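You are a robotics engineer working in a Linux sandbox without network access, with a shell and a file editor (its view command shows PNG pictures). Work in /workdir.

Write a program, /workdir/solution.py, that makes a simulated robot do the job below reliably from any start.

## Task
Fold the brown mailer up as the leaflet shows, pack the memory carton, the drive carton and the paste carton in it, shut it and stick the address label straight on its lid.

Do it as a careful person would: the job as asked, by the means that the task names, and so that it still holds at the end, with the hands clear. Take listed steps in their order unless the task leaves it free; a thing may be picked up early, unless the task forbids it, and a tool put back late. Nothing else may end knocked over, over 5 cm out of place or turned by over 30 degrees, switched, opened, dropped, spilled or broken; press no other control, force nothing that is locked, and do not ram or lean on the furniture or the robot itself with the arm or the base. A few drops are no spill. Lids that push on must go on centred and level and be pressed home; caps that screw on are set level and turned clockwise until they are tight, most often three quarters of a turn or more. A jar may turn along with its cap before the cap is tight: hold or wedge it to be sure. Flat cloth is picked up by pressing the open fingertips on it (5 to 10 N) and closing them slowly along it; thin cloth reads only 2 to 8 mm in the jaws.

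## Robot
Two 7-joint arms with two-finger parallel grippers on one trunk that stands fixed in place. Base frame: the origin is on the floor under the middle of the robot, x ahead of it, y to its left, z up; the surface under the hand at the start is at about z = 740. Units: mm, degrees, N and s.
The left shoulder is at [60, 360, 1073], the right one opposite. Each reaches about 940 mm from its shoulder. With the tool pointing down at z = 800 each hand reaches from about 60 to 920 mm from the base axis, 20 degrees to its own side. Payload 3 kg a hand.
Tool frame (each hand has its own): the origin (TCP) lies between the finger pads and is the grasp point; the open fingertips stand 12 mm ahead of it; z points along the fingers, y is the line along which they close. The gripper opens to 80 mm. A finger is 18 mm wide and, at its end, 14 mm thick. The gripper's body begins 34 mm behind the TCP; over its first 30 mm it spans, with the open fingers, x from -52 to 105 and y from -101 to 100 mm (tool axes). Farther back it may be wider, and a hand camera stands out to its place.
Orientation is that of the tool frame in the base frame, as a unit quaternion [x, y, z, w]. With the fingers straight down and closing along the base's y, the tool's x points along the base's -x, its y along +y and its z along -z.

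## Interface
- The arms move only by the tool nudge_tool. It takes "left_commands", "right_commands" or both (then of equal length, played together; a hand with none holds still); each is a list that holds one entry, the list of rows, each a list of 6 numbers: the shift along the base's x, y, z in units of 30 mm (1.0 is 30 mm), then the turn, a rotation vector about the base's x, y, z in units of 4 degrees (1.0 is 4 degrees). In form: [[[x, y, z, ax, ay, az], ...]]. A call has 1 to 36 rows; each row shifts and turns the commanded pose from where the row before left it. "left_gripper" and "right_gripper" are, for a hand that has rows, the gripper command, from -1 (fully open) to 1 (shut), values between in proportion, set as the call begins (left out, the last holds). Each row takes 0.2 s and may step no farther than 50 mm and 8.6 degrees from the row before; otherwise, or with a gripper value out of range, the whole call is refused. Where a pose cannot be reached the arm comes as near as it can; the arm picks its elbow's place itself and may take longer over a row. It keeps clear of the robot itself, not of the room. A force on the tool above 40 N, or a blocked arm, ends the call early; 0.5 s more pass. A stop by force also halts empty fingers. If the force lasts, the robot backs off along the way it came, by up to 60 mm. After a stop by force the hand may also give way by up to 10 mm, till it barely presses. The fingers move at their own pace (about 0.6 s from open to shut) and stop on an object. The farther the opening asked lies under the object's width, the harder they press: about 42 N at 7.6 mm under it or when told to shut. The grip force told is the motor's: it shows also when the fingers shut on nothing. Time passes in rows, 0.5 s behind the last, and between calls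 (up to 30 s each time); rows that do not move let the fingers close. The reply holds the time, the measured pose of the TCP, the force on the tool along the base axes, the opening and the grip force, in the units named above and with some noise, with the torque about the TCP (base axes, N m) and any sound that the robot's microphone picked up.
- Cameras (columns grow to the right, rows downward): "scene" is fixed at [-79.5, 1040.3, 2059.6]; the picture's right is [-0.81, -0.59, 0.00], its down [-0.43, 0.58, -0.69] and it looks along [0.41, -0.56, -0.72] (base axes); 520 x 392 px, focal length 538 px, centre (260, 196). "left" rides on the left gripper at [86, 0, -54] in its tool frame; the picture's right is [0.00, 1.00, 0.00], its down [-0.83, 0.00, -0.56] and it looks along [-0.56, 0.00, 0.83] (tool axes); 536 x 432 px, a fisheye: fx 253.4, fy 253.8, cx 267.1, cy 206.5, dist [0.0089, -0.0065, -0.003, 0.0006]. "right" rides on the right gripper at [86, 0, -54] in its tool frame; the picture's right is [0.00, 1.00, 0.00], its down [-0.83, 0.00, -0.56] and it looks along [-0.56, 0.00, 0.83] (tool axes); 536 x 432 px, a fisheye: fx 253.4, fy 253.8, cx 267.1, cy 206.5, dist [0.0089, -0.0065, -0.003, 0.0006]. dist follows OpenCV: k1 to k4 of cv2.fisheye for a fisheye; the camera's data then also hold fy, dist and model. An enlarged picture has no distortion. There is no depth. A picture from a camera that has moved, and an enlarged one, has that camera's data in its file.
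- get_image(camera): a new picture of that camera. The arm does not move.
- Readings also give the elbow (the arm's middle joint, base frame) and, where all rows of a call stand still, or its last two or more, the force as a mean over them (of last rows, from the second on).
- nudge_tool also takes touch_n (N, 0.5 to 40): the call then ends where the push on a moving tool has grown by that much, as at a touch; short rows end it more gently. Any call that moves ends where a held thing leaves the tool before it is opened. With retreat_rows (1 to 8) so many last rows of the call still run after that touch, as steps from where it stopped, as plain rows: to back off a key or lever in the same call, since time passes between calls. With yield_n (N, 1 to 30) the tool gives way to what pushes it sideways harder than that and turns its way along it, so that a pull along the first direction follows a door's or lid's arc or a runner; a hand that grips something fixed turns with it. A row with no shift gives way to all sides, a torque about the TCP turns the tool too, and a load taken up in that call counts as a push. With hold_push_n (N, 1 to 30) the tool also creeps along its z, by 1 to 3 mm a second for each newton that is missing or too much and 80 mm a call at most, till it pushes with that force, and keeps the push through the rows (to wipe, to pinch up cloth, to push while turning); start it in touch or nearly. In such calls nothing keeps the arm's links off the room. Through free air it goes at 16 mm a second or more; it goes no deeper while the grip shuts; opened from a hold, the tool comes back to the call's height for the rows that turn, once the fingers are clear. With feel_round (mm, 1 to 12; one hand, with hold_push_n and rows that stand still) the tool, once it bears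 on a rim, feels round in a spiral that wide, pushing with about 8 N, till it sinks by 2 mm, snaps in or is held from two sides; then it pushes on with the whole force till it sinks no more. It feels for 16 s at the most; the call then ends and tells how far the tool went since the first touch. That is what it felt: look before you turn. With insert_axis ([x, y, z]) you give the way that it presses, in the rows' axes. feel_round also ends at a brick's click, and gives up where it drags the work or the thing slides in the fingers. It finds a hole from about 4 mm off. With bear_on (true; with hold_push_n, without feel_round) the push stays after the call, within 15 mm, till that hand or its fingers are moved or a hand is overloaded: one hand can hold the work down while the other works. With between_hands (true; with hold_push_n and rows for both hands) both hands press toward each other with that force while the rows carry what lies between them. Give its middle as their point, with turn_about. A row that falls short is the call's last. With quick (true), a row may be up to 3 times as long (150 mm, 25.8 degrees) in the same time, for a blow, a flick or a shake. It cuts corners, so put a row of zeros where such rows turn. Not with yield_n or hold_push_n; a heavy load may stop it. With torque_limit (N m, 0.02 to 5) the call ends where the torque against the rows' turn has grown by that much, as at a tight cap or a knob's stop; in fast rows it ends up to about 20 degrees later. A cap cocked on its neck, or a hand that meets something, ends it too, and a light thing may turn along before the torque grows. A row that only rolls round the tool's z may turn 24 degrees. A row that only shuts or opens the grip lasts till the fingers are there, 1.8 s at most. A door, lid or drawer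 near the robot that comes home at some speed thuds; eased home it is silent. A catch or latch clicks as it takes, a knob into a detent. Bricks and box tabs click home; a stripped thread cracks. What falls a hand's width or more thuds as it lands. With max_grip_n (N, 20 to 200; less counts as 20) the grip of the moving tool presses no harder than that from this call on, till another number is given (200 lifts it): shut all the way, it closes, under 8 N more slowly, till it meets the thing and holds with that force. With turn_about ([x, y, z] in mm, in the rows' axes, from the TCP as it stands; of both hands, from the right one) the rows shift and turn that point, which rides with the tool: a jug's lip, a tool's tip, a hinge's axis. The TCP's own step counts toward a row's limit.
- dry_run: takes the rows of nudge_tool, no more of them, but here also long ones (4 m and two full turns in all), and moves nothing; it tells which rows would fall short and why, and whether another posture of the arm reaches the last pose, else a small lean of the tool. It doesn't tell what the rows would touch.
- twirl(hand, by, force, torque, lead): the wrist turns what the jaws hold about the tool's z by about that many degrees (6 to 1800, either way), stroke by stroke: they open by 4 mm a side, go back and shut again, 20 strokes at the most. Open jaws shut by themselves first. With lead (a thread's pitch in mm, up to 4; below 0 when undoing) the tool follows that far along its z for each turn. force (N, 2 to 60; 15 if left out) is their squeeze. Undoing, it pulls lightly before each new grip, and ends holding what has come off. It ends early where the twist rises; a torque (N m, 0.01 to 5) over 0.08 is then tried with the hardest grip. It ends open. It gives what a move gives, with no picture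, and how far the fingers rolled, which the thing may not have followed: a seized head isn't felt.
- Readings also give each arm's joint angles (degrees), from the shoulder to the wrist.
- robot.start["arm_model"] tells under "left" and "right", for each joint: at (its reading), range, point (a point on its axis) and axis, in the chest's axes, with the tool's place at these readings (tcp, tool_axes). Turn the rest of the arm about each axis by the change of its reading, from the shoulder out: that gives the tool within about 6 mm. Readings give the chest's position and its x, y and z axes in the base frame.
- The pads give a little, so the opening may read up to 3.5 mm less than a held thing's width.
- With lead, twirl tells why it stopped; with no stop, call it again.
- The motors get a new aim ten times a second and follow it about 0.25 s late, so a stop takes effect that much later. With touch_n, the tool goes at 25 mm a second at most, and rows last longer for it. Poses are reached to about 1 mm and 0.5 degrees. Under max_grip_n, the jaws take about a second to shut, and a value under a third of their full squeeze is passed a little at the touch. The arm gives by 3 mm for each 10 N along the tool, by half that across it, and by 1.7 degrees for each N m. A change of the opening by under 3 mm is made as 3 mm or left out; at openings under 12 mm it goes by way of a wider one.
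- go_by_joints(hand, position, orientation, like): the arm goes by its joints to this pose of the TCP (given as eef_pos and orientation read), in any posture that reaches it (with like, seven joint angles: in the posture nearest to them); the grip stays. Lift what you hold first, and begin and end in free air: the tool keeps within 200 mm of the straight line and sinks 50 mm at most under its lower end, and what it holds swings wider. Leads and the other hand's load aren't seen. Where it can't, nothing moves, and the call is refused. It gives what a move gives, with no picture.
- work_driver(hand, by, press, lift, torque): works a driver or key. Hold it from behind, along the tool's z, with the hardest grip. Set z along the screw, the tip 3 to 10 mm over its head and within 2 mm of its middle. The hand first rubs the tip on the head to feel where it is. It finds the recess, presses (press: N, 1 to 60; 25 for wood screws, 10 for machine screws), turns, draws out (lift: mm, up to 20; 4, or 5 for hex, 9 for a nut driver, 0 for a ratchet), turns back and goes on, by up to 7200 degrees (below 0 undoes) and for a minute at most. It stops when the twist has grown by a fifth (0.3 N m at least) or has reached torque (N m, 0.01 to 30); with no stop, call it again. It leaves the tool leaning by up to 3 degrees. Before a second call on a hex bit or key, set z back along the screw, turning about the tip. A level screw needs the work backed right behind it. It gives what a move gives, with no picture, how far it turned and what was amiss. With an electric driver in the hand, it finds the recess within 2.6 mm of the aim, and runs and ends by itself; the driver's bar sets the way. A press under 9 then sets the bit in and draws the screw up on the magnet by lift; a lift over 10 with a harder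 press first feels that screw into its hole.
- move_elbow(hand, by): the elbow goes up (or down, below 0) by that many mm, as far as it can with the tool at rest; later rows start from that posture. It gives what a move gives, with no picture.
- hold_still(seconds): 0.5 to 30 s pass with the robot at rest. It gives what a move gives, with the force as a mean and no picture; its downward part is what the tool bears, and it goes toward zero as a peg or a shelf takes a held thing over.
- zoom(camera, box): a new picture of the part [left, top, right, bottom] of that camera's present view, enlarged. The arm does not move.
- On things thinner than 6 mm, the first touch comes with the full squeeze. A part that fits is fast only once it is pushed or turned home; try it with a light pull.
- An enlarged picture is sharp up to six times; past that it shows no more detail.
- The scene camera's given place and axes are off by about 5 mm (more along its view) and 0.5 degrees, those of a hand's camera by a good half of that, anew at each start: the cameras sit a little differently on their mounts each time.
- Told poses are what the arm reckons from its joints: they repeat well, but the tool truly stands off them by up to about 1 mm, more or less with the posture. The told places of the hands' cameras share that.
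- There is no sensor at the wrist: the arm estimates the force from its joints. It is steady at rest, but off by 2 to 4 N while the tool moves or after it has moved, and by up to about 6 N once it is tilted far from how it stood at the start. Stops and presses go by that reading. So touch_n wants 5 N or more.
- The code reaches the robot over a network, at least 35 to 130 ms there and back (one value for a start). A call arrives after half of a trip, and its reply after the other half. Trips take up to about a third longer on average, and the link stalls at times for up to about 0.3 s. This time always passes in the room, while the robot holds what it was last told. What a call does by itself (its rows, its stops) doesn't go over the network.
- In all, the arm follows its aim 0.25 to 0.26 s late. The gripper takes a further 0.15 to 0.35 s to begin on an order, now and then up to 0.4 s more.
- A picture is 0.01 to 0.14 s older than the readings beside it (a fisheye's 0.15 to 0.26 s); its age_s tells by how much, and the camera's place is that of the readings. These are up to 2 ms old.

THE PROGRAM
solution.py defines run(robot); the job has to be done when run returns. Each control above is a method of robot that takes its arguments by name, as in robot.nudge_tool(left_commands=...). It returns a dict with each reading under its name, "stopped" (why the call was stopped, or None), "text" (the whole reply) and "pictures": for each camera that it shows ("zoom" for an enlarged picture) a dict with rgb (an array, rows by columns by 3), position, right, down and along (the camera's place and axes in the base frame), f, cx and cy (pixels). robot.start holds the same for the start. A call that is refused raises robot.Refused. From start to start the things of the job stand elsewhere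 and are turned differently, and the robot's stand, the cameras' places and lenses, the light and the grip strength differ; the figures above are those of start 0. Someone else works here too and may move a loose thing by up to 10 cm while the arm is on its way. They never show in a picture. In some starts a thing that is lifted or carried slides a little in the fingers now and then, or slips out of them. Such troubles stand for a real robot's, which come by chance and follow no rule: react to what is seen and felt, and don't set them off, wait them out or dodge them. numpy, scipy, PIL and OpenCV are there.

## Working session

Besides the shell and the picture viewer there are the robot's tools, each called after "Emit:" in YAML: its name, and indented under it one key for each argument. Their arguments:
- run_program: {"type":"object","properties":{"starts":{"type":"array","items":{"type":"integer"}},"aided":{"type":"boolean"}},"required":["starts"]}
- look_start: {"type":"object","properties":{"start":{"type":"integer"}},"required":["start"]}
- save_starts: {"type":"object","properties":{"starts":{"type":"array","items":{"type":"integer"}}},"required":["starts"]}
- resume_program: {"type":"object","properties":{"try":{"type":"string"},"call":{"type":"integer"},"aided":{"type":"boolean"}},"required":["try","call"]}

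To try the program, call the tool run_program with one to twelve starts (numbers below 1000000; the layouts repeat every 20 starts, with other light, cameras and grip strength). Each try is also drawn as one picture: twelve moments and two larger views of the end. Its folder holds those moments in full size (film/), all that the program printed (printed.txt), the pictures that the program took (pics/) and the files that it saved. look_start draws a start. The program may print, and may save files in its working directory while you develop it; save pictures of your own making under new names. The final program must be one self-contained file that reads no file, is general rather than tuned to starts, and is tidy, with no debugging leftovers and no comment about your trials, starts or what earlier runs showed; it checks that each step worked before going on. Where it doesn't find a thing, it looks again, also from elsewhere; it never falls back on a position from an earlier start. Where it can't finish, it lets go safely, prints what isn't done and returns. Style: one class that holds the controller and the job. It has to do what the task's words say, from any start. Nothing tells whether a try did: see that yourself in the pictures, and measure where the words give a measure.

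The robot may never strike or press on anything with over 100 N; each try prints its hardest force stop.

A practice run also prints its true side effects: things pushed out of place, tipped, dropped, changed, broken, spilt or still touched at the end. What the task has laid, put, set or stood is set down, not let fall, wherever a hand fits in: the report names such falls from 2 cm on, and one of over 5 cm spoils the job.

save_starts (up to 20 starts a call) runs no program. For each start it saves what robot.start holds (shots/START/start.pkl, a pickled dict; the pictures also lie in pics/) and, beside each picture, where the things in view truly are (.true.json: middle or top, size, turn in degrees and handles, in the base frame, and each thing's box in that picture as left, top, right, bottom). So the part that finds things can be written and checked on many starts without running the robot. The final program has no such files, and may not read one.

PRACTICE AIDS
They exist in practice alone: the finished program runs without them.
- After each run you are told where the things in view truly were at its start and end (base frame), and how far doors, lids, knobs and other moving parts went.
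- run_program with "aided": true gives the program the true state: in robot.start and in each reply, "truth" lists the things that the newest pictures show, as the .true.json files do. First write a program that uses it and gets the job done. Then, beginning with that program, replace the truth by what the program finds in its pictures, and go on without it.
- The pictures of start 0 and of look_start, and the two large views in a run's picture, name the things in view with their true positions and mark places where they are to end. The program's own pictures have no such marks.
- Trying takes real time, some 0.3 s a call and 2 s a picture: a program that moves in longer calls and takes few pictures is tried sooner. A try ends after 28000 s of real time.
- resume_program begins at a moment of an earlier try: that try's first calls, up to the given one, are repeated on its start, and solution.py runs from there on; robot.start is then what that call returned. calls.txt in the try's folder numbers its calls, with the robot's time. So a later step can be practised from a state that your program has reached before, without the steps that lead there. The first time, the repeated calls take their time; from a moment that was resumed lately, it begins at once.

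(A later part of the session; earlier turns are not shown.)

```bash
cd /workdir && cat src/d_job.py | sed -n 420,880p
```

```text
        self.play({hand: jaws(40, (98.5, 46, 5), (98.5, 37, 0))}, 8, grips={hand: 40})
        self.play({hand: jaws(24, (99, 34, 0))}, 8, grips={hand: 24})
        self.seat_wall(side)
        self.play({hand: [shifted(self.pose(hand), 6 * Z)] * 3}, 4, grips={hand: 40})
        self.shift(hand, 70 * Z, 25)
        self.folds.update({f'{hand} outer': 90, f'{hand} top': 90, f'{hand} inner': 90,
                           f'{hand} front ear': 90, f'{hand} back ear': 90, 'front': 88})
        self.move(hand, [self.tcp((-25, side * 130, 140), self.aim[hand][1]), self.tcp((-10, side * 240, 150), downward(180))], 45)
        if self.clicks < 2:
            self.folds.update({f'{hand} outer': 52, f'{hand} top': 50, f'{hand} inner': 60})
            raise RuntimeError(f'the {hand} wall has not latched')
        self.look(hand, folds=[f'{hand} outer'])
        if self.folds[f'{hand} outer'] < 70:
            raise RuntimeError(f'the {hand} wall has sprung open')
        self.folds[f'{hand} outer'] = 90

    # ---- Cartons ----

    def seek(self, hand, find, place):
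        """Finds a thing near its last place, else from higher up and from elsewhere."""
        views = []
        for x, y, z in [(None, None, None), (*place[:2], 1010), (450, SIDE[hand] * 250, 1080), (650, SIDE[hand] * 250, 1050), (500, 0, 1080)]:
            if x:
                self.play({hand: [shifted(self.aim[hand], Z * max(1010 - self.aim[hand][0][2], 0))]}, 48)
                self.play({hand: self.winding(hand, (vec(min(x, 750), y, z), downward(180, -15)))}, 48, 8.5, {hand: 80})
            views = views[-1:] + [self.picture(hand)]
            found, score = find(views, place, 320 if x else 115)
            if score > 0.5:
                return found
        raise RuntimeError('a thing is not found')

    def carton_pose(self, name, place):
        """The grip on the upper half of a carton; far from the shoulder the hand leans."""
        outward = place[:2] - SHOULDER[RIGHT]
        lean = np.interp(np.linalg.norm(outward), (REACH, REACH + 80), (0, 20))
        rotation = turn(vec(*polar(bearing(outward) - 90), 0), lean) @ self.carton_grip(place[2])
        return vec(*place[:2], TABLE + CARTONS[name][0][2] - 8) - TIP * rotation[:, 2], rotation

    @staticmethod
    def roomy(pose, up=0):
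        """So far above a pose, and farther out if the right wrist would come too near its shoulder there."""
        outward = (pose[0] - WRIST * pose[1][:, 2])[:2] - SHOULDER[RIGHT]
        return shifted(pose, vec(*unit(outward) * max(NEAR - np.linalg.norm(outward), 0), up))

    def lane(self, height, rotation):
        """The way from beside the box to its front, past the upright lid."""
        return [self.roomy(self.tcp((-25, v, height), rotation)) for v in (-262, -175)]

    def round_lid(self, pose, height, grip=None):
        """Hops to a pose on the right of the mailer, by way of the lane that is clear of the upright lid."""
        start, end = self.local(self.aim[RIGHT][0]), self.local(pose[0])
        if self.folds['back'] > 25 and min(start[0], end[0]) < 160 and max(start[0], end[0]) > 0:
            for (u, v, _), rotation in ((start, self.aim[RIGHT][1]), (end, pose[1])):
                if v > -265:
                    self.hop(RIGHT, self.roomy((self.placed(vec(u, -265, height + TIP), self.place), rotation)), height, grip)
        self.hop(RIGHT, pose, height, grip)

    def pick(self, name):
        width = CARTONS[name][0][1]

        def find(views, guess, span):
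            return self.find_carton(views, name, guess, span)

        for _ in range(4):
            before = self.cartons[name]
            self.round_lid(self.roomy(self.carton_pose(name, before), 70), 78, width + 22)
            self.cartons[name] = self.seek(RIGHT, find, before)
            if np.linalg.norm(self.roomy(self.carton_pose(name, self.cartons[name]), 70)[0] - self.aim[RIGHT][0]) < 15:
                break
        pose = self.carton_pose(name, self.cartons[name])
        self.move(RIGHT, self.winding(RIGHT, shifted(pose, 22 * Z)), grip=width + 22)
        self.move(RIGHT, [pose], 8, touch_n=20)
        self.grip(RIGHT, 0, 3, max_grip_n=20)
        if abs(self.opening(RIGHT) - width + 1) > 3.5:
            raise RuntimeError(f'the {name} carton is not in the jaws')
        self.carried = name

    def set_down(self, pose):
        self.move(RIGHT, [shifted(pose, 12 * Z)], 20)
        self.play({RIGHT: [pose]}, 5, touch_n=8)
        opening = CARTONS[self.carried][0][1] + 5
        self.carried = None
        self.grip(RIGHT, opening, max_grip_n=200)
        self.move(RIGHT, [shifted(self.aim[RIGHT], 20 * Z), self.roomy(self.aim[RIGHT], 70)], 30)

    def park(self, name, place):
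        """Puts a carton where it is out of the way."""
        self.pick(name)
        (position, rotation), before = self.aim[RIGHT], self.cartons[name]
        camera = bearing(rotation[:, 0])
        change = wrap(2 * (camera + place[2] - before[2] + 110)) / 2 - 110 - camera
        pose = self.placed(position - vec(*before[:2], TABLE), (*place[:2], change)), turn(Z, change) @ rotation
        self.hop(RIGHT, shifted(pose, 30 * Z), 36)
        self.set_down(pose)
        self.cartons[name] = self.seek(RIGHT, lambda views, guess, span: self.find_carton(views, name, guess, span), place)
        if np.linalg.norm(self.cartons[name][:2] - place[:2]) > 15:
            raise RuntimeError(f'the {name} carton is not where it was put')

    def in_box(self, name):
        """Looks down into the box for the carton's colour, and takes the hand back to the lane."""
        self.move(RIGHT, [self.tcp((-25, CARTONS[name][1], 125), downward(180, 5))], 30)
        view = self.picture(RIGHT)
        self.move(RIGHT, self.lane(125, downward(180, 5))[::-1], 48)
        spots = np.stack(np.meshgrid(np.arange(-50, 51, 4.0), np.arange(-86, 87, 4.0), [19.0]), -1).reshape(-1, 3)
        pixels = self.project(view, self.placed(spots, self.place))
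        return 16 * (self.sample(view[name], pixels) * self.sample(view['seen'], pixels, 0) > 0.5).sum() > 400

    def pack(self, name):
        _, v, roll = CARTONS[name]
        rotation = turn(X, roll) @ downward(180, 5)
        if self.holder:
            self.release()
        if self.postures[LEFT] != FROM_SIDE:
            self.rest(LEFT, FROM_SIDE)
        self.move(LEFT, [self.tcp((40, 260, 230), downward(90, 45))], 40, 8)
        self.rest(RIGHT)
        if self.packing == name:
            lane = self.lane(125, downward(180, 5))
            self.round_lid(lane[0], 113)
            self.move(RIGHT, lane, 48)
            if self.in_box(name):
                return
        self.pick(name)
        self.packing = name
        self.round_lid(self.lane(50, rotation)[0], 36)
        self.move(RIGHT, self.lane(112, rotation)[:1], 35)
        self.look(LEFT, RIGHT)
        self.move(RIGHT, [*self.lane(112, rotation), self.tcp((-25, v, 112), rotation)], 35)
        if self.look(RIGHT) > 12:
            raise RuntimeError('the mailer has moved')
        self.move(RIGHT, [self.tcp((-4, v, 112), rotation), self.tip((-1, v, 85), rotation), self.tip((-1, v, 55), rotation)], 20)
        self.set_down(self.tip((3.5, v, 27.5), rotation))
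        if not self.in_box(name):
            raise RuntimeError(f'the {name} carton is not in the box')

    # ---- Shutting ----

    def carry_box(self):
        """Slides the packed box by its right wall."""
        goal = self.box_place()
        if self.distance(self.place, goal) > 25:
            self.hover(RIGHT, lambda: shifted(self.straddle_pose(-1, 36, 112.6, 110, 0), self.along(-20 * X)), 110, 36)
            self.move(RIGHT, [self.straddle_pose(-1, 36, 112.6, z, 0) for z in (90, 50)], 20)
            self.clamp(RIGHT, 'side wall', 14)
            self.hold(RIGHT, 'wall')
            self.slide(self.route(goal, (0, 0)))
            self.release()

    def fold_wing(self, side):
        """One hand holds the upright lid by the top of its tuck flap, near the wing that the other one folds."""
        hand, other, name = HAND[side], HAND[-side], f'{HAND[side]} wing'

        def top(height, u=0):
            return self.tcp(LID_HINGE + (u, side * 35, height), downward(-side * 90))

        self.rest(other, HIGH_ELBOW)
        self.rest(hand, FROM_SIDE)
        self.hover(other, lambda: top(225, -55), 280, 60)
        self.move(other, [top(220), top(160)], 20)
        self.clamp(other, 'tuck flap')
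        self.hold(other, 'tuck')
        self.move(hand, [shifted(self.wing_pose(side, 0, 130, 20), 70 * Z), shifted(self.wing_pose(side, 0, 60, 20), 45 * Z)], 45, 8.5, 0)
        self.move(hand, [self.wing_pose(side, 0, gap=20)] + [self.wing_pose(side, angle) for angle in range(0, 91, 15)], 20)
        self.move(hand, [self.wing_pose(side, angle) for angle in range(104, 161, 14)], 12)
        self.wait(2)
        self.move(hand, [self.wing_pose(side, angle) for angle in (140, 120, 100, 85)] + [self.wing_pose(side, 85, gap=50)])
        self.folds[name] = 88
        self.move(hand, [self.wing_pose(side, 85, gap=90)], 40)
        self.release()
        self.look(LEFT, RIGHT, folds=[name])
        if self.folds[name] < 65:
            raise RuntimeError(f'the {name} is not folded')

    def fork_lid(self):
        """The left hand takes lid and tuck flap between its open fingers, once the right one has bent the flap over."""
        lid, tuck = self.folds['lid'], self.folds['tuck']
        helped = lid < 20 and tuck < 65
        if helped:
            self.rest(RIGHT, CAMERA_UP)
        self.hop(LEFT, self.fork_pose(lid, 64, -35 if helped else 10, 15), 270, 64)
        if helped:
            self.move(RIGHT, [self.tuck_grip(tuck, 70, lid)], 30, grip=40)
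            self.move(RIGHT, [self.tuck_grip(tuck, 0, lid)], 20)
            self.clamp(RIGHT, 'tuck flap')
            self.move(RIGHT, [self.tuck_grip(tuck)], 8)
            self.press_down(RIGHT, 18)
            self.push(RIGHT, -Z, 18, [self.tuck_grip(angle) for angle in (*range(round(tuck), 78, 4), 78, 78, 78)])
            self.move(LEFT, [self.fork_pose(0, 64, 30, 15), self.fork_pose(0, 64, 36)], 10)
            self.press_down(LEFT, 10)
            self.grip(RIGHT, 13, 3)
            self.move(RIGHT, [shifted(self.pose(RIGHT), self.along(vec(*shift))) for shift in ((-6, -2, 2), (-30, -30, 3), (-30, -75, 3))], 20)
            self.move(LEFT, [self.fork_pose(0, 64)], 4)
            self.shift(RIGHT, self.along(-110 * Y), 45)
            return 0
        self.move(LEFT, [self.fork_pose(lid, 64, 30, 4), self.fork_pose(lid, 64, 62, -3)], 5)
        return lid

    def tuck_in(self):
        """Swings the forked lid down, with the tuck flap drawn in far enough to pass the front wall."""
        lid = self.fork_lid()
        self.rest(RIGHT, FROM_SIDE)
        self.move(RIGHT, [self.tcp((0, -230, 170), downward(-90, 60))], 40, 8.5, 80)
        for _ in range(3):
            self.folds.update(lid=lid + 5, tuck=100)
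            moved = self.look(RIGHT, folds=['lid', 'tuck'])
            self.move(LEFT, [self.fork_pose(lid, 64)], 4)
            if moved < 7:
                break
        self.move(LEFT, [self.fork_pose(angle, 64) for angle in np.linspace(lid, max(lid, 40), 6)], 10, 4)
        lid = max(lid, 42)
        self.move(LEFT, [self.fork_pose(lid, 54)] * 3, grip=54)
        self.peek()
        self.move(LEFT, [self.fork_pose(angle, 54) for angle in np.linspace(lid, 64, 5)], 8, 4)
        self.move(LEFT, [self.fork_pose(angle, 60) for angle in (65, 67, 69, 71)], grip=60)
        self.move(LEFT, [self.fork_pose(72, 70), self.fork_pose(73, 80), self.fork_pose(74, 80)], grip=80)
        self.move(LEFT, [self.fork_pose(angle, 80) for angle in (80, 85, 88)], 4)
        self.shift(LEFT, 40 * Z, 25)
        self.folds.update(lid=80, tuck=98)
        self.look(RIGHT, folds=['lid'])
        if self.folds['lid'] < 67:
            self.folds['tuck'] = 75
            raise RuntimeError('the tuck flap is not in the box')

    def shut_lid(self):
        if self.folds['lid'] < 67:
            self.tuck_in()
        self.hop(LEFT, self.tcp((-32, 0, 130), downward(90)), 110, 0)
        self.move(LEFT, [self.tcp((-32, 0, 88), downward(90))], 8)
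        self.press_down(LEFT, 18, 15)
        self.move(LEFT, [shifted(self.pose(LEFT), 80 * Z)])
        self.folds.update(lid=91, tuck=88)
        if not self.lid_is_shut():
            raise RuntimeError('the lid is not shut')

    def lid_is_shut(self):
        for hand in SIDE:
            self.away(hand)
        self.look(LEFT, RIGHT, folds=['lid'])
        return self.folds['lid'] > 86

    # ---- Label ----

    @staticmethod
    def slanted(heading, tip, pitch):
        """The jaws open up and down and point along the heading, down by the pitch."""
        rotation = turn(Z, heading) @ frame(rising(-pitch), Y)
        return tip - TIP * rotation[:, 2], rotation

    def take_label(self):
        def find(views, guess, span):
            return self.find_label(views, guess, (span, span, 60 if span < 200 else 175))

        def pose(forward, up):
            return self.slanted(self.label[2], self.placed(vec(forward - 42.5, 0, LABEL_HEIGHT + up), self.label), 40)

        self.rest(LEFT, HIGH_ELBOW)
        for _ in range(4):
            before = self.label
            self.hop(LEFT, (self.placed(vec(0, 0, LABEL_HEIGHT + 110), before), downward(before[2] + 180)), 170, 80)
            self.label = self.seek(LEFT, find, before)
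            if self.distance(before, self.label) < 15:
                break
        path = [pose(*point) for point in ((-30, 130), (-28, 70), (-25, 12), (17.5, 12), (34, 70), (20, 140))]
        (start, rotation), end = path[-1], self.label_pose(LABEL_PITCH, LABEL_PITCH, 110)
        onward = [(start + share * (end[0] - start), turn(Z, share * wrap(self.place[2] - self.label[2])) @ rotation)
                  for share in (0.2, 0.4, 0.6, 0.8)]
        self.swing(LEFT, path[0], self.posture_for(LEFT, [*path, *onward, end, self.label_pose(0, 0)]))
        self.move(LEFT, [pose(-25, 12)], grip=50)
        self.move(LEFT, [pose(17.5, 12)], 10)
        self.grip(LEFT, 0, 5)
        self.move(LEFT, [pose(20, 25), pose(28, 50), pose(34, 70)], 6)
        self.move(LEFT, path[-1:])
        self.carried = 'label'

    def label_pose(self, end, middle, up=0, slip=(0, 0, 0)):
        """The left hand's pose when the label's free third and its middle third slope by so much.

        The slip tells how the label sits in the jaws: shifted to the camera's side, farther out, and turned.
        """
        u, z = vec(42.5, 70.4 + up) + polar(180 - end, 28.3) + polar(180 - middle, 28.3) + polar(180 - LABEL_PITCH, 21.5)
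        position, rotation = self.slanted(self.place[2], self.placed(vec(u, LABEL_V, z), self.place), LABEL_PITCH)
        turned = rotation @ turn(Y, -slip[2])
        return position + TIP * rotation[:, 2] - turned @ (slip[0], 0, slip[1] + TIP), turned

    def label_slip(self):
        """Measures with the right camera how the label sits in the left jaws."""
        position, rotation = self.pose(LEFT)
        face = self.outline([(x, 0, z) for z, x in oblong(-7, 78, -30, 30)], 3)

        def shape(values, view):
            hanging = face @ (turn(Y, values[2]) @ turn(X, values[3])).T + (values[0], 0, values[1] + TIP)
            return [hanging @ rotation.T + position]

        view = self.picture(RIGHT)
        view['seen'] = view['round']
        values, agree, _ = max((self.fit([view], 'light', shape, (0, 0, skew, 0), (6, 6, 10, 6)) for skew in (0, -12, 12)), key=lambda fit: fit[1])
        if agree < 0.4:
            self.carried = None
            raise RuntimeError('the label is not in the jaws')
        return values[:3]

    def dab_pose(self, u, up, lean):
        rotation = downward(-20 if lean else 0, lean)
        return self.tip(vec(u, LABEL_V, 70.2 + up) - (9 if lean else 0) * rotation[:, 0], rotation)

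    def stick_label(self):
        """Lays the label's free end on the lid, holds it there while the jaws let go, and presses it all down."""
        if not self.carried:
            self.take_label()
        self.rest(RIGHT, HIGH_ELBOW)
        self.move(LEFT, [self.label_pose(LABEL_PITCH, LABEL_PITCH, 110)], 30)
        self.move(RIGHT, [self.tcp((100, -260, 220), downward(-45, 20))], 45, 8.5, 80)
        self.look(RIGHT)
        self.move(LEFT, [self.label_pose(LABEL_PITCH + 5, LABEL_PITCH + 3, 25)], 20)
        self.move(RIGHT, [self.tcp((165, -200, 190), downward(-30, 20)), self.tcp((165, -60, 190), downward(-15, 20))], 40, 8.5)
        self.look(RIGHT)
        slip = self.label_slip()
        self.move(LEFT, [self.label_pose(LABEL_PITCH + 5, LABEL_PITCH + 3, up, slip) for up in (15, 0)]
                  + [self.label_pose(LABEL_PITCH * (1 - share), LABEL_PITCH * (1 - share / 1.5), 0, slip) for share in np.linspace(0, 1, 6)], 5)
        self.move(LEFT, [self.label_pose(0, 8, 0, slip), self.label_pose(0, 0, 0, slip)], 3)
        self.move(RIGHT, [self.dab_pose(70, 45, 50), self.dab_pose(30, 14, 50), self.dab_pose(8, 3, 50)], 15, grip=0)
        self.press_down(RIGHT, 12, 7)
        self.carried = None
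        upper = self.aim[LEFT][1][:, 1] * np.sign(self.aim[LEFT][1][2, 1])
        self.move(LEFT, [shifted(self.aim[LEFT], upper * rise) for rise in (3, 7, 7)], grip=14)
        self.shift(LEFT, self.along(-21 * X), 2)
        self.shift(LEFT, self.along(vec(-30, 0, 10)), 6)
        self.shift(LEFT, self.along(vec(0, 200, 60)), 40)
        self.move(RIGHT, [shifted(self.pose(RIGHT), 30 * Z), self.dab_pose(30, 40, 0)], spin=8)
        for u in (30, 1, -28):
            self.move(RIGHT, [self.dab_pose(u, 20, 0), self.dab_pose(u, 2, 0)], 8)
            self.press_down(RIGHT, 10, 6)
            self.aim[RIGHT] = self.pose(RIGHT)
            self.shift(RIGHT, 20 * Z)
        self.shift(RIGHT, 110 * Z)

    def check_label(self):
        face = self.outline([(*p, 70.7) for p in oblong(-42.5, 42.5, -30, 30)], 3)
        if not self.lid_is_shut():
            self.shut_lid()
        values, agree, _ = self.fit([self.picture(hand) for hand in SIDE], 'light', lambda values, view: [self.placed(face, values)],
                                    (*self.placed(vec(0, LABEL_V, 0), self.place)[:2], self.place[2]), (8, 8, 8))
        if agree < 0.6 or abs(wrap(values[2] - self.place[2])) > 5:
            raise RuntimeError('the label is not seen straight on the lid')

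    # ---- The job ----

    def view_from(self, centre, x, y, z, camera, lean=0):
        """Views from both hands, which stand on either side of a point."""
        self.play({hand: self.winding(hand, (vec(centre[0] + x, centre[1] + side * y, z), downward(side * camera, lean)))
                   for side, hand in HAND.items()}, 48, 8.5, dict.fromkeys(SIDE, 80))
        return [self.picture(hand) for hand in SIDE]

    def survey(self):
        """Finds the blank, the cartons, the label and the free part of the table."""
        for x, z in ((480, 1080), (620, 1080), (380, 1050)):
            views = self.view_from((0, 0), x, 200, z, 180, -15)
            place, score = self.find_mailer(views, (500, 50, 0), (260, 330, 175))
            if score > 0.5:
                views += self.view_from(place, 50, 170, 990, 90) + self.view_from(place, 130, 150, 960, 45)
                self.place, agree = self.calibrate(views, place)
                if agree > 0.55:
                    break
        else:
            raise RuntimeError('the mailer is not found')
        self.label, score = self.find_label(views[0::2], (620, self.place[1] + 300, 0), (280, 300, 60))
        if score < 0.5:
            self.label = self.seek(LEFT, lambda views, guess, span: self.find_label(views, guess, (span, span, 175)), self.label)
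        self.rest(LEFT)
        for name in CARTONS:
            place, score = self.find_carton(views[1::2], name, (540, self.place[1] - 230, 0), 330)
            self.cartons[name] = place if score > 0.5 else \
                self.seek(RIGHT, lambda views, guess, span: self.find_carton(views, name, guess, span), place)
        self.map_table(views)

    def let_go(self, keep_lid=False):
        """Puts down a carton, opens the jaws and takes the hands up and aside."""
        if self.carried in CARTONS and self.opening(RIGHT) > 10:
            self.aim[RIGHT] = self.pose(RIGHT)
            self.round_lid(shifted(self.carton_pose(self.carried, self.cartons[self.carried]), 30 * Z), 100)
            self.set_down(self.carton_pose(self.carried, self.cartons[self.carried]))
        if self.carried in CARTONS:
            self.carried = None
        if not (keep_lid and self.held_by == 'lid' and 1.2 < self.opening(self.holder) < 7):
            self.holder = self.held_by = None
        free = [hand for hand in SIDE if hand != self.holder and not (hand == LEFT and self.carried)]
        for hand in free:
            self.aim[hand] = self.pose(hand)
            self.play({hand: [self.aim[hand]] * 3}, grips={hand: min(self.opening(hand) + 26, 80)}, max_grip_n=200)
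            self.play({hand: [shifted(self.pose(hand), -80 * self.aim[hand][1][:, 2])]})
        for hand in free:
            self.rest(hand)
        return free

    def recover(self, folds):
        free = self.let_go(keep_lid=True)
        if self.place is not None:
            for hand in free:
                self.away(hand, 230)
            self.look(*free, folds=folds)

    def attempt(self, what, step, *arguments, folds=(), tries=3):
        """Does a step; when it fails, steps back, looks at the folds that it concerns and tries again."""
        for count in range(1, tries + 1):
            try:
                if count > 1:
                    self.recover(folds)
                return step(*arguments)
            except RuntimeError as error:
                if count == tries:
                    raise RuntimeError(f'{what}: {error}') from None
                print(f'Trying again to {what}: {error}')

    def make_room(self):
        route, parks, _ = self.plan()
        for name, place in parks.items():
            self.rest(RIGHT)
            self.attempt(f'move the {name} carton aside', self.park, name, place)
        self.work_place = route
        self.rest(RIGHT)

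    def steps(self):
        yield 'find the things', self.survey, (), ()
        yield 'make room', self.make_room, (), ()
        yield 'raise the front wall', self.raise_front, (), ['front']
        yield 'slide the blank to where there is room', self.carry_blank, (), ['front']
        for side, name in HAND.items():
            yield f'fold the {name} front ear', self.fold_front_ear, (side,), [f'{name} front ear']
        for side, name in HAND.items():
            yield f'fold the {name} back ear', self.fold_back_ear, (side,), [f'{name} back ear']
        yield 'raise the back wall', self.raise_back, (), ['back', 'right wing']
        for side, name in HAND.items():
            yield f'fold the {name} wall', self.fold_wall, (side,), ()
        for name in CARTONS:
            yield f'pack the {name} carton', self.pack, (name,), ()
        yield 'slide the box within reach of both arms', self.carry_box, (), ()
        for side, name in HAND.items():
            yield f'fold the {name} wing', self.fold_wing, (side,), [f'{name} wing']
        yield 'shut the lid', self.shut_lid, (), ['lid', 'tuck']
        yield 'stick the label on', self.stick_label, (), ()
        yield 'check the label', self.check_label, (), ()

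    def work(self):
        steps = list(self.steps())
        for index, (what, step, arguments, folds) in enumerate(steps):
            try:
                self.attempt(what, step, *arguments, folds=folds)
            except RuntimeError as error:
                print(f'Gave up: {error}. Not done: ' + '; '.join(entry[0] for entry in steps[index:]) + '.')
                try:
                    self.let_go()
                except RuntimeError as error:
                    print(f'The hands could not be cleared: {error}')
                return
        print('The mailer is folded, packed, shut and labelled.')


def run(robot):
    MailerJob(robot).work()
```

```bash
cd /workdir && cat src/overlay.py; cat src/lg.sh; cat src/notes.sh
```

```text
import pickle, sys, time, traceback
from PIL import Image
np.set_printoptions(precision=1, suppress=True, linewidth=200)
TRUE = {'front': 'front wall', 'back': 'back wall', 'lid': 'lid', 'tuck': 'tuck flap'}
for _n in HAND.values():
    TRUE.update({f'{_n} front ear': f'{_n} front ear', f'{_n} back ear': f'{_n} back ear', f'{_n} wing': f'{_n} lid wing',
                 f'{_n} outer': f'{_n} outer wall', f'{_n} top': f'{_n} wall top', f'{_n} inner': f'{_n} inner wall'})
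KEEP = ('mounts', 'place', 'folds', 'holder', 'held_by', 'anchor', 'cartons', 'carried', 'label', 'near_edge', 'right_edge', 'back', 'work_place', 'aim', 'postures', 'packing')


class Done(BaseException):
    pass


class Dev(MailerJob):
    override, first, last, state, keep_pictures = False, None, None, None, True

    def __init__(s, robot):
        robot.start.setdefault('arm_model', ARM)
        s.T, s.now, s.n, s.out, s.meta, s.notes = {}, [], 0, open('log.txt', 'w'), [], []
        super().__init__(robot)
        s.truth(robot.start)
        if s.state:
            s.n, state = s.state
            for k, v in state.items(): setattr(s, k, v)

    def log(s, *a):
        print(f"[{s.n}] t{s.reading['time']:.0f}", *a, file=s.out, flush=True)

    def note(s, *a):
        s.log('**', *a); s.notes.append(f'[{s.n}]' + ' '.join(map(str, a))[:90])

    def truth(s, r):
        t = r.get('truth')
        if t:
            t = t['things'] if isinstance(t, dict) else t
            s.now = [x['name'].replace('brown mailer ', '') for x in t]
            for n, x in zip(s.now, t):
                if n in s.T and (n == 'brown mailer' or 'carton' in n or 'label' in n) and hasattr(s, 'carried'):
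                    d = vec(*x['centre']) - s.T[n]['centre']
                    if np.linalg.norm(d) > 15 and not (s.carried and s.carried in n) and not (s.held_by in ('front', 'wall')) and not ('carton' in n and (s.folds['left wing'] > 60 or s.packing and s.packing in n)):
                        s.note('JUMP', n, d)
            s.T.update(zip(s.now, t))

    def true_place(s):
        m = s.T.get('brown mailer')
        return vec(*m['centre'][:2], wrap(m['yaw'] + 90)) if m and 'brown mailer' in s.now else None

    def angles(s):
        ab = lambda n: ''.join(w[0] for w in n.split()).upper()
        p = s.true_place()
        return ' '.join(f"{ab(n)}={s.T[n]['now']:.0f}" for n in sorted(s.now) if 'now' in s.T[n] and abs(s.T[n]['now']) > 1.6) + \
            ('' if p is None or s.place is None else f" |err {s.place - p} t{s.T['brown mailer']['tilt']}")

    def call(s, control, **a):
        s.n += 1
        where = '/'.join(f.name for f in traceback.extract_stack()[:-1] if f.name not in ('play', 'move', 'call', 'run', 'work', 'attempt', 'shift', '<module>', '<lambda>', '<listcomp>'))
        before = [(s.pose(h)[0], s.force(h)) for h in SIDE]
        r = super().call(control, **a); s.truth(r)
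        hands = [h for h in SIDE if h + '_commands' in a or a.get('hand') == h]
        if hands:
            f = lambda v, n=0: ','.join(f'{x:.{n}f}' for x in v)
            loc = (lambda p: p) if s.place is None else s.local
            extra = ' / '.join(l for l in r['text'].split('\n') if 'heard' in l or 'short by' in l or 'leant' in l)[:200]
            s.log('/'.join(where.split('/')[-3:]), *[f"{h[0]}({f(loc(s.pose(h)[0]), 1)}) F({f(s.force(h) @ turn(Z, 0 if s.place is None else s.place[2]))}) w{s.opening(h):.0f} j{f(s.reading[h + '_joint angles'])} e{f(s.reading[h + '_elbow'])}" for h in hands], s.angles(), extra)
            if 'seat_wall' in where:
                for h in hands:
                    if h + ' inner wall' in s.now and h + ' wall top' in s.now:
                        a, b, c = (s.T[f'{h} {k}']['now'] for k in ('outer wall', 'wall top', 'inner wall'))
                        tip = vec(98, HALF) + polar(a, 68.3) + polar(a + b, 6.8) + polar(a + b + c, 67.4)
                        s.log(f"SEAT {h[0]} w{s.opening(h):.1f} z{s.local(s.pose(h)[0])[2]:.1f} F{s.force(h)[2]:.0f} {a:.1f}/{b:.1f}/{c:.1f} tip {tip[0]:.1f},{tip[1]:.1f} BW{s.T['back wall']['now']:.0f}", '!' * r['text'].count('click'))
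            if r['stopped'] and 'held thing' in r['stopped']: s.log('HELD', r['stopped'][8:40], before, [(s.pose(h)[0], s.force(h)) for h in SIDE])
            if r['stopped'] and 'as was asked' not in r['stopped'] and not ('held thing' in r['stopped'] and not s.carried): s.note('STOP', where.split('/')[-1], r['stopped'][11:75])
            elif 'short by' in extra: s.note('SHORT', '/'.join(where.split('/')[-2:]), extra[:60])
        return r

    def develop(s, hand, picture):
        if s.keep_pictures:
            Image.fromarray(np.asarray(picture['rgb']).astype(np.uint8)).save(f'v{s.n:03d}.png')
            s.meta.append(dict(n=s.n, hand=hand, picture={k: v for k, v in picture.items() if k != 'rgb'}, by=[f.name for f in traceback.extract_stack()[-7:-2]],
                               reading={k: v for k, v in s.reading.items() if k.startswith(('left', 'right'))}, place=s.place, folds=dict(s.folds),
                               mounts=dict(s.mounts), truth=dict(s.T), now=list(s.now)))
        return super().develop(hand, picture)

    def overlap(s, views, place):
        s.iou = super().overlap(views, place); s.ious.append(round(float(s.iou), 2))
        return s.iou

    def look(s, *hands, folds=()):
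        s.ious, before, nominal = [], s.place, dict(s.folds)
        try: moved = super().look(*hands, folds=folds)
        except RuntimeError:
            s.note('UNSEEN', s.ious)
            if not s.override: raise
            moved = 0
        p = s.true_place()
        s.log('LOOK', hands, s.ious, f'moved {moved:.1f}', '' if p is None else f'err {s.place - p}', *[f"{n} {s.folds[n]:.0f}/{s.T.get(TRUE[n], {}).get('now', -99):.0f}" for n in folds])
        if p is not None and s.distance(s.place, p) > 6.5:
            s.note('PLACE', s.place - p)
            if s.override:
                s.place = p; moved = s.distance(before, p)
                if s.holder: s.hold(s.holder, s.held_by)
        for n in folds:
            if TRUE[n] in s.now and abs(s.T[TRUE[n]]['now'] - s.folds[n]) > 12:
                s.note('FOLD', n, f"{s.folds[n]:.0f}/{s.T[TRUE[n]]['now']:.0f}")
                if s.override: s.folds[n] = s.T[TRUE[n]]['now']
            elif TRUE[n] not in s.now and s.override and 'outer' not in n: s.folds[n] = nominal[n]
        return moved

    def find_carton(s, views, name, guess, span):
        p, score = super().find_carton(views, name, guess, span); t = s.T.get(name + ' carton')
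        s.log('CARTON', name, p, f'{score:.2f}', t and (p - vec(*t['centre'][:2], t['yaw']), t['tilt']))
        return p, score

    def find_label(s, views, guess, span):
        p, score = super().find_label(views, guess, span); t = s.T.get('address label')
        s.log('LABEL', p, f'{score:.2f}', t and p - vec(*t['centre'][:2], t['yaw'] + 90))
        return p, score

    def plan(s):
        r = super().plan(); s.log('PLAN', s.place, '->', r[0][-1], r[1], r[2], s.near_edge, s.right_edge)
        return r

    def label_slip(s):
        try: slip = super().label_slip()
        except RuntimeError:
            s.note('NOLABEL')
            if not s.override: raise
            slip = np.zeros(3); s.carried = 'label'
        s.log('SLIP', slip, s.T.get('address label'))
        return slip

    def attempt(s, what, step, *a, **k):
        if s.first:
            if not what.startswith(s.first): return
            s.first = None
        pickle.dump((s.n, {k: getattr(s, k) for k in KEEP if hasattr(s, k)}), open(f'state{s.n:03d}.pkl', 'wb'))
        s.log('=====', what)
        if s.last and what.startswith(s.last): raise Done
        def logged(*a):
            try: return step(*a)
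            except RuntimeError as e: s.note('FAIL', what, e); raise
        return super().attempt(what, logged, *a, **k)


def run(robot):
    job = Dev(robot)
    out, sys.stdout = sys.stdout, job.out
    try: job.work()
    except Done: pass
    except Exception: job.note('CRASH'); traceback.print_exc(file=job.out)
    finally:
        sys.stdout = out; job.log('END', job.angles()); pickle.dump(job.meta, open('meta.pkl', 'wb'))
        print(job.n, 'calls,', len(job.notes), 'notes')

ARM = {'left': {'at': [12.95, 3.97, 7.38, 114.14, -0.55, 61.99, 20.58], 'range': [[-164.0, 164.0], [-99.0, 99.0], [-164.0, 164.0], [6.0, 174.0], [-164.0, 164.0], [-33.0, 179.0], [-209.0, 119.0]], 'point': [[60.0, 360.0, 0.0], [60.0, 360.0, 0.0], [81.3, 355.1, 315.2], [158.5, 326.5, 309.6], [512.3, 194.5, 201.7], [512.3, 194.5, 201.7], [594.6, 163.6, 94.6]], 'axis': [[0.0, 0.0, -1.0], [0.2241, 0.9746, 0.0], [-0.0674, 0.0155, -0.9976], [0.3471, 0.9378, -0.0089], [-0.8261, 0.3102, 0.4705], [0.3513, 0.9363, -0.0004], [0.0011, 0.0, 1.0]], 'slides': [False, False, False, False, False, False, False], 'tcp': [594.5, 163.6, -5.4], 'tool_axes': [[-1.0, -0.0003, 0.0011], [-0.0003, 1.0, 0.0], [-0.0011, 0.0, -1.0]]}, 'right': {'at': [2.83, -3.36, 1.77, 132.37, 0.13, 50.99, 4.47], 'range': [[-164.0, 164.0], [-99.0, 99.0], [-164.0, 164.0], [6.0, 174.0], [-164.0, 164.0], [-33.0, 179.0], [-209.0, 119.0]], 'point': [[60.0, -360.0, 0.0], [60.0, -360.0, 0.0], [41.5, -360.9, 315.5], [123.6, -354.3, 320.3], [472.8, -326.6, 142.7], [472.8, -326.6, 142.7], [560.5, -319.7, 35.7]], 'axis': [[0.0, 0.0, 1.0], [-0.0494, 0.9988, 0.0], [-0.0585, -0.0029, 0.9983], [-0.0801, 0.9968, -0.0018], [0.7746, 0.0611, -0.6294], [-0.0787, 0.9969, -0.0001], [0.0001, -0.0001, -1.0]], 'slides': [False, False, False, False, False, False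, False], 'tcp': [560.6, -319.7, -64.3], 'tool_axes': [[-1.0, -0.0008, -0.0001], [-0.0008, 1.0, -0.0001], [0.0001, -0.0001, -1.0]]}}


def peek(s):
    keep = s.place, dict(s.folds)
    s.folds.update(lid=36, tuck=120); s.look(RIGHT, folds=['lid', 'tuck'])
    s.place, s.folds = keep
Dev.peek = peek
#!/bin/bash
# lg.sh run from to keys-regex [joints]
python3 - "$@" <<'P'
import sys,re,glob
run,a,b,keys=sys.argv[1],int(sys.argv[2]),int(sys.argv[3]),sys.argv[4].split(',') if len(sys.argv)>4 else []
J=len(sys.argv)>5
for l in open(glob.glob('/workdir/runs/'+run+'*')[0]+'/log.txt'):
    m=re.match(r'\[(\d+)\] t\d+ (.*)',l)
    if not m or not a<=int(m[1])<=b: continue
    t=m[2]
    if t.startswith(('**','LOOK','=====','CARTON','LABEL','SLIP')): print(m[1],t[:90]); continue
    fn=t.split()[0].split('/')[-1][:9]; hs=re.findall(r'([lr]\(\S+\)) F(\(\S+\)) (w\d+) (j\S+)',t); A=dict(re.findall(r'(\w+)=(-?\d+)',t))
    e=re.search(r'\|err \[(.*?)\] t(\d+)',t)
    print(m[1],fn,*[' '.join((re.sub(r'\.\d','',h[0]) if J else h[0],h[1],h[2])+((h[3],) if J else ())) for h in hs],' '.join(f'{k}{A[k]}' for k in keys if k in A),('e'+','.join(f'{float(x):.0f}' for x in e[1].split())+(' t'+e[2] if e[2]!='0' else '')) if e and 'e' in keys else '','CLICK'*t.count('click'))
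P
#!/bin/bash
for d in /workdir/runs/$1*; do echo "== $(basename $d) $(grep -o 'PLAN.*' $d/log.txt | head -1 | cut -c6-50)"; grep -E '\*\*|Gave up|is folded' $d/log.txt | sed 's/\] t[0-9]* \*\*/]/' | cut -c1-${2:-80} | head -${3:-7}; done
```

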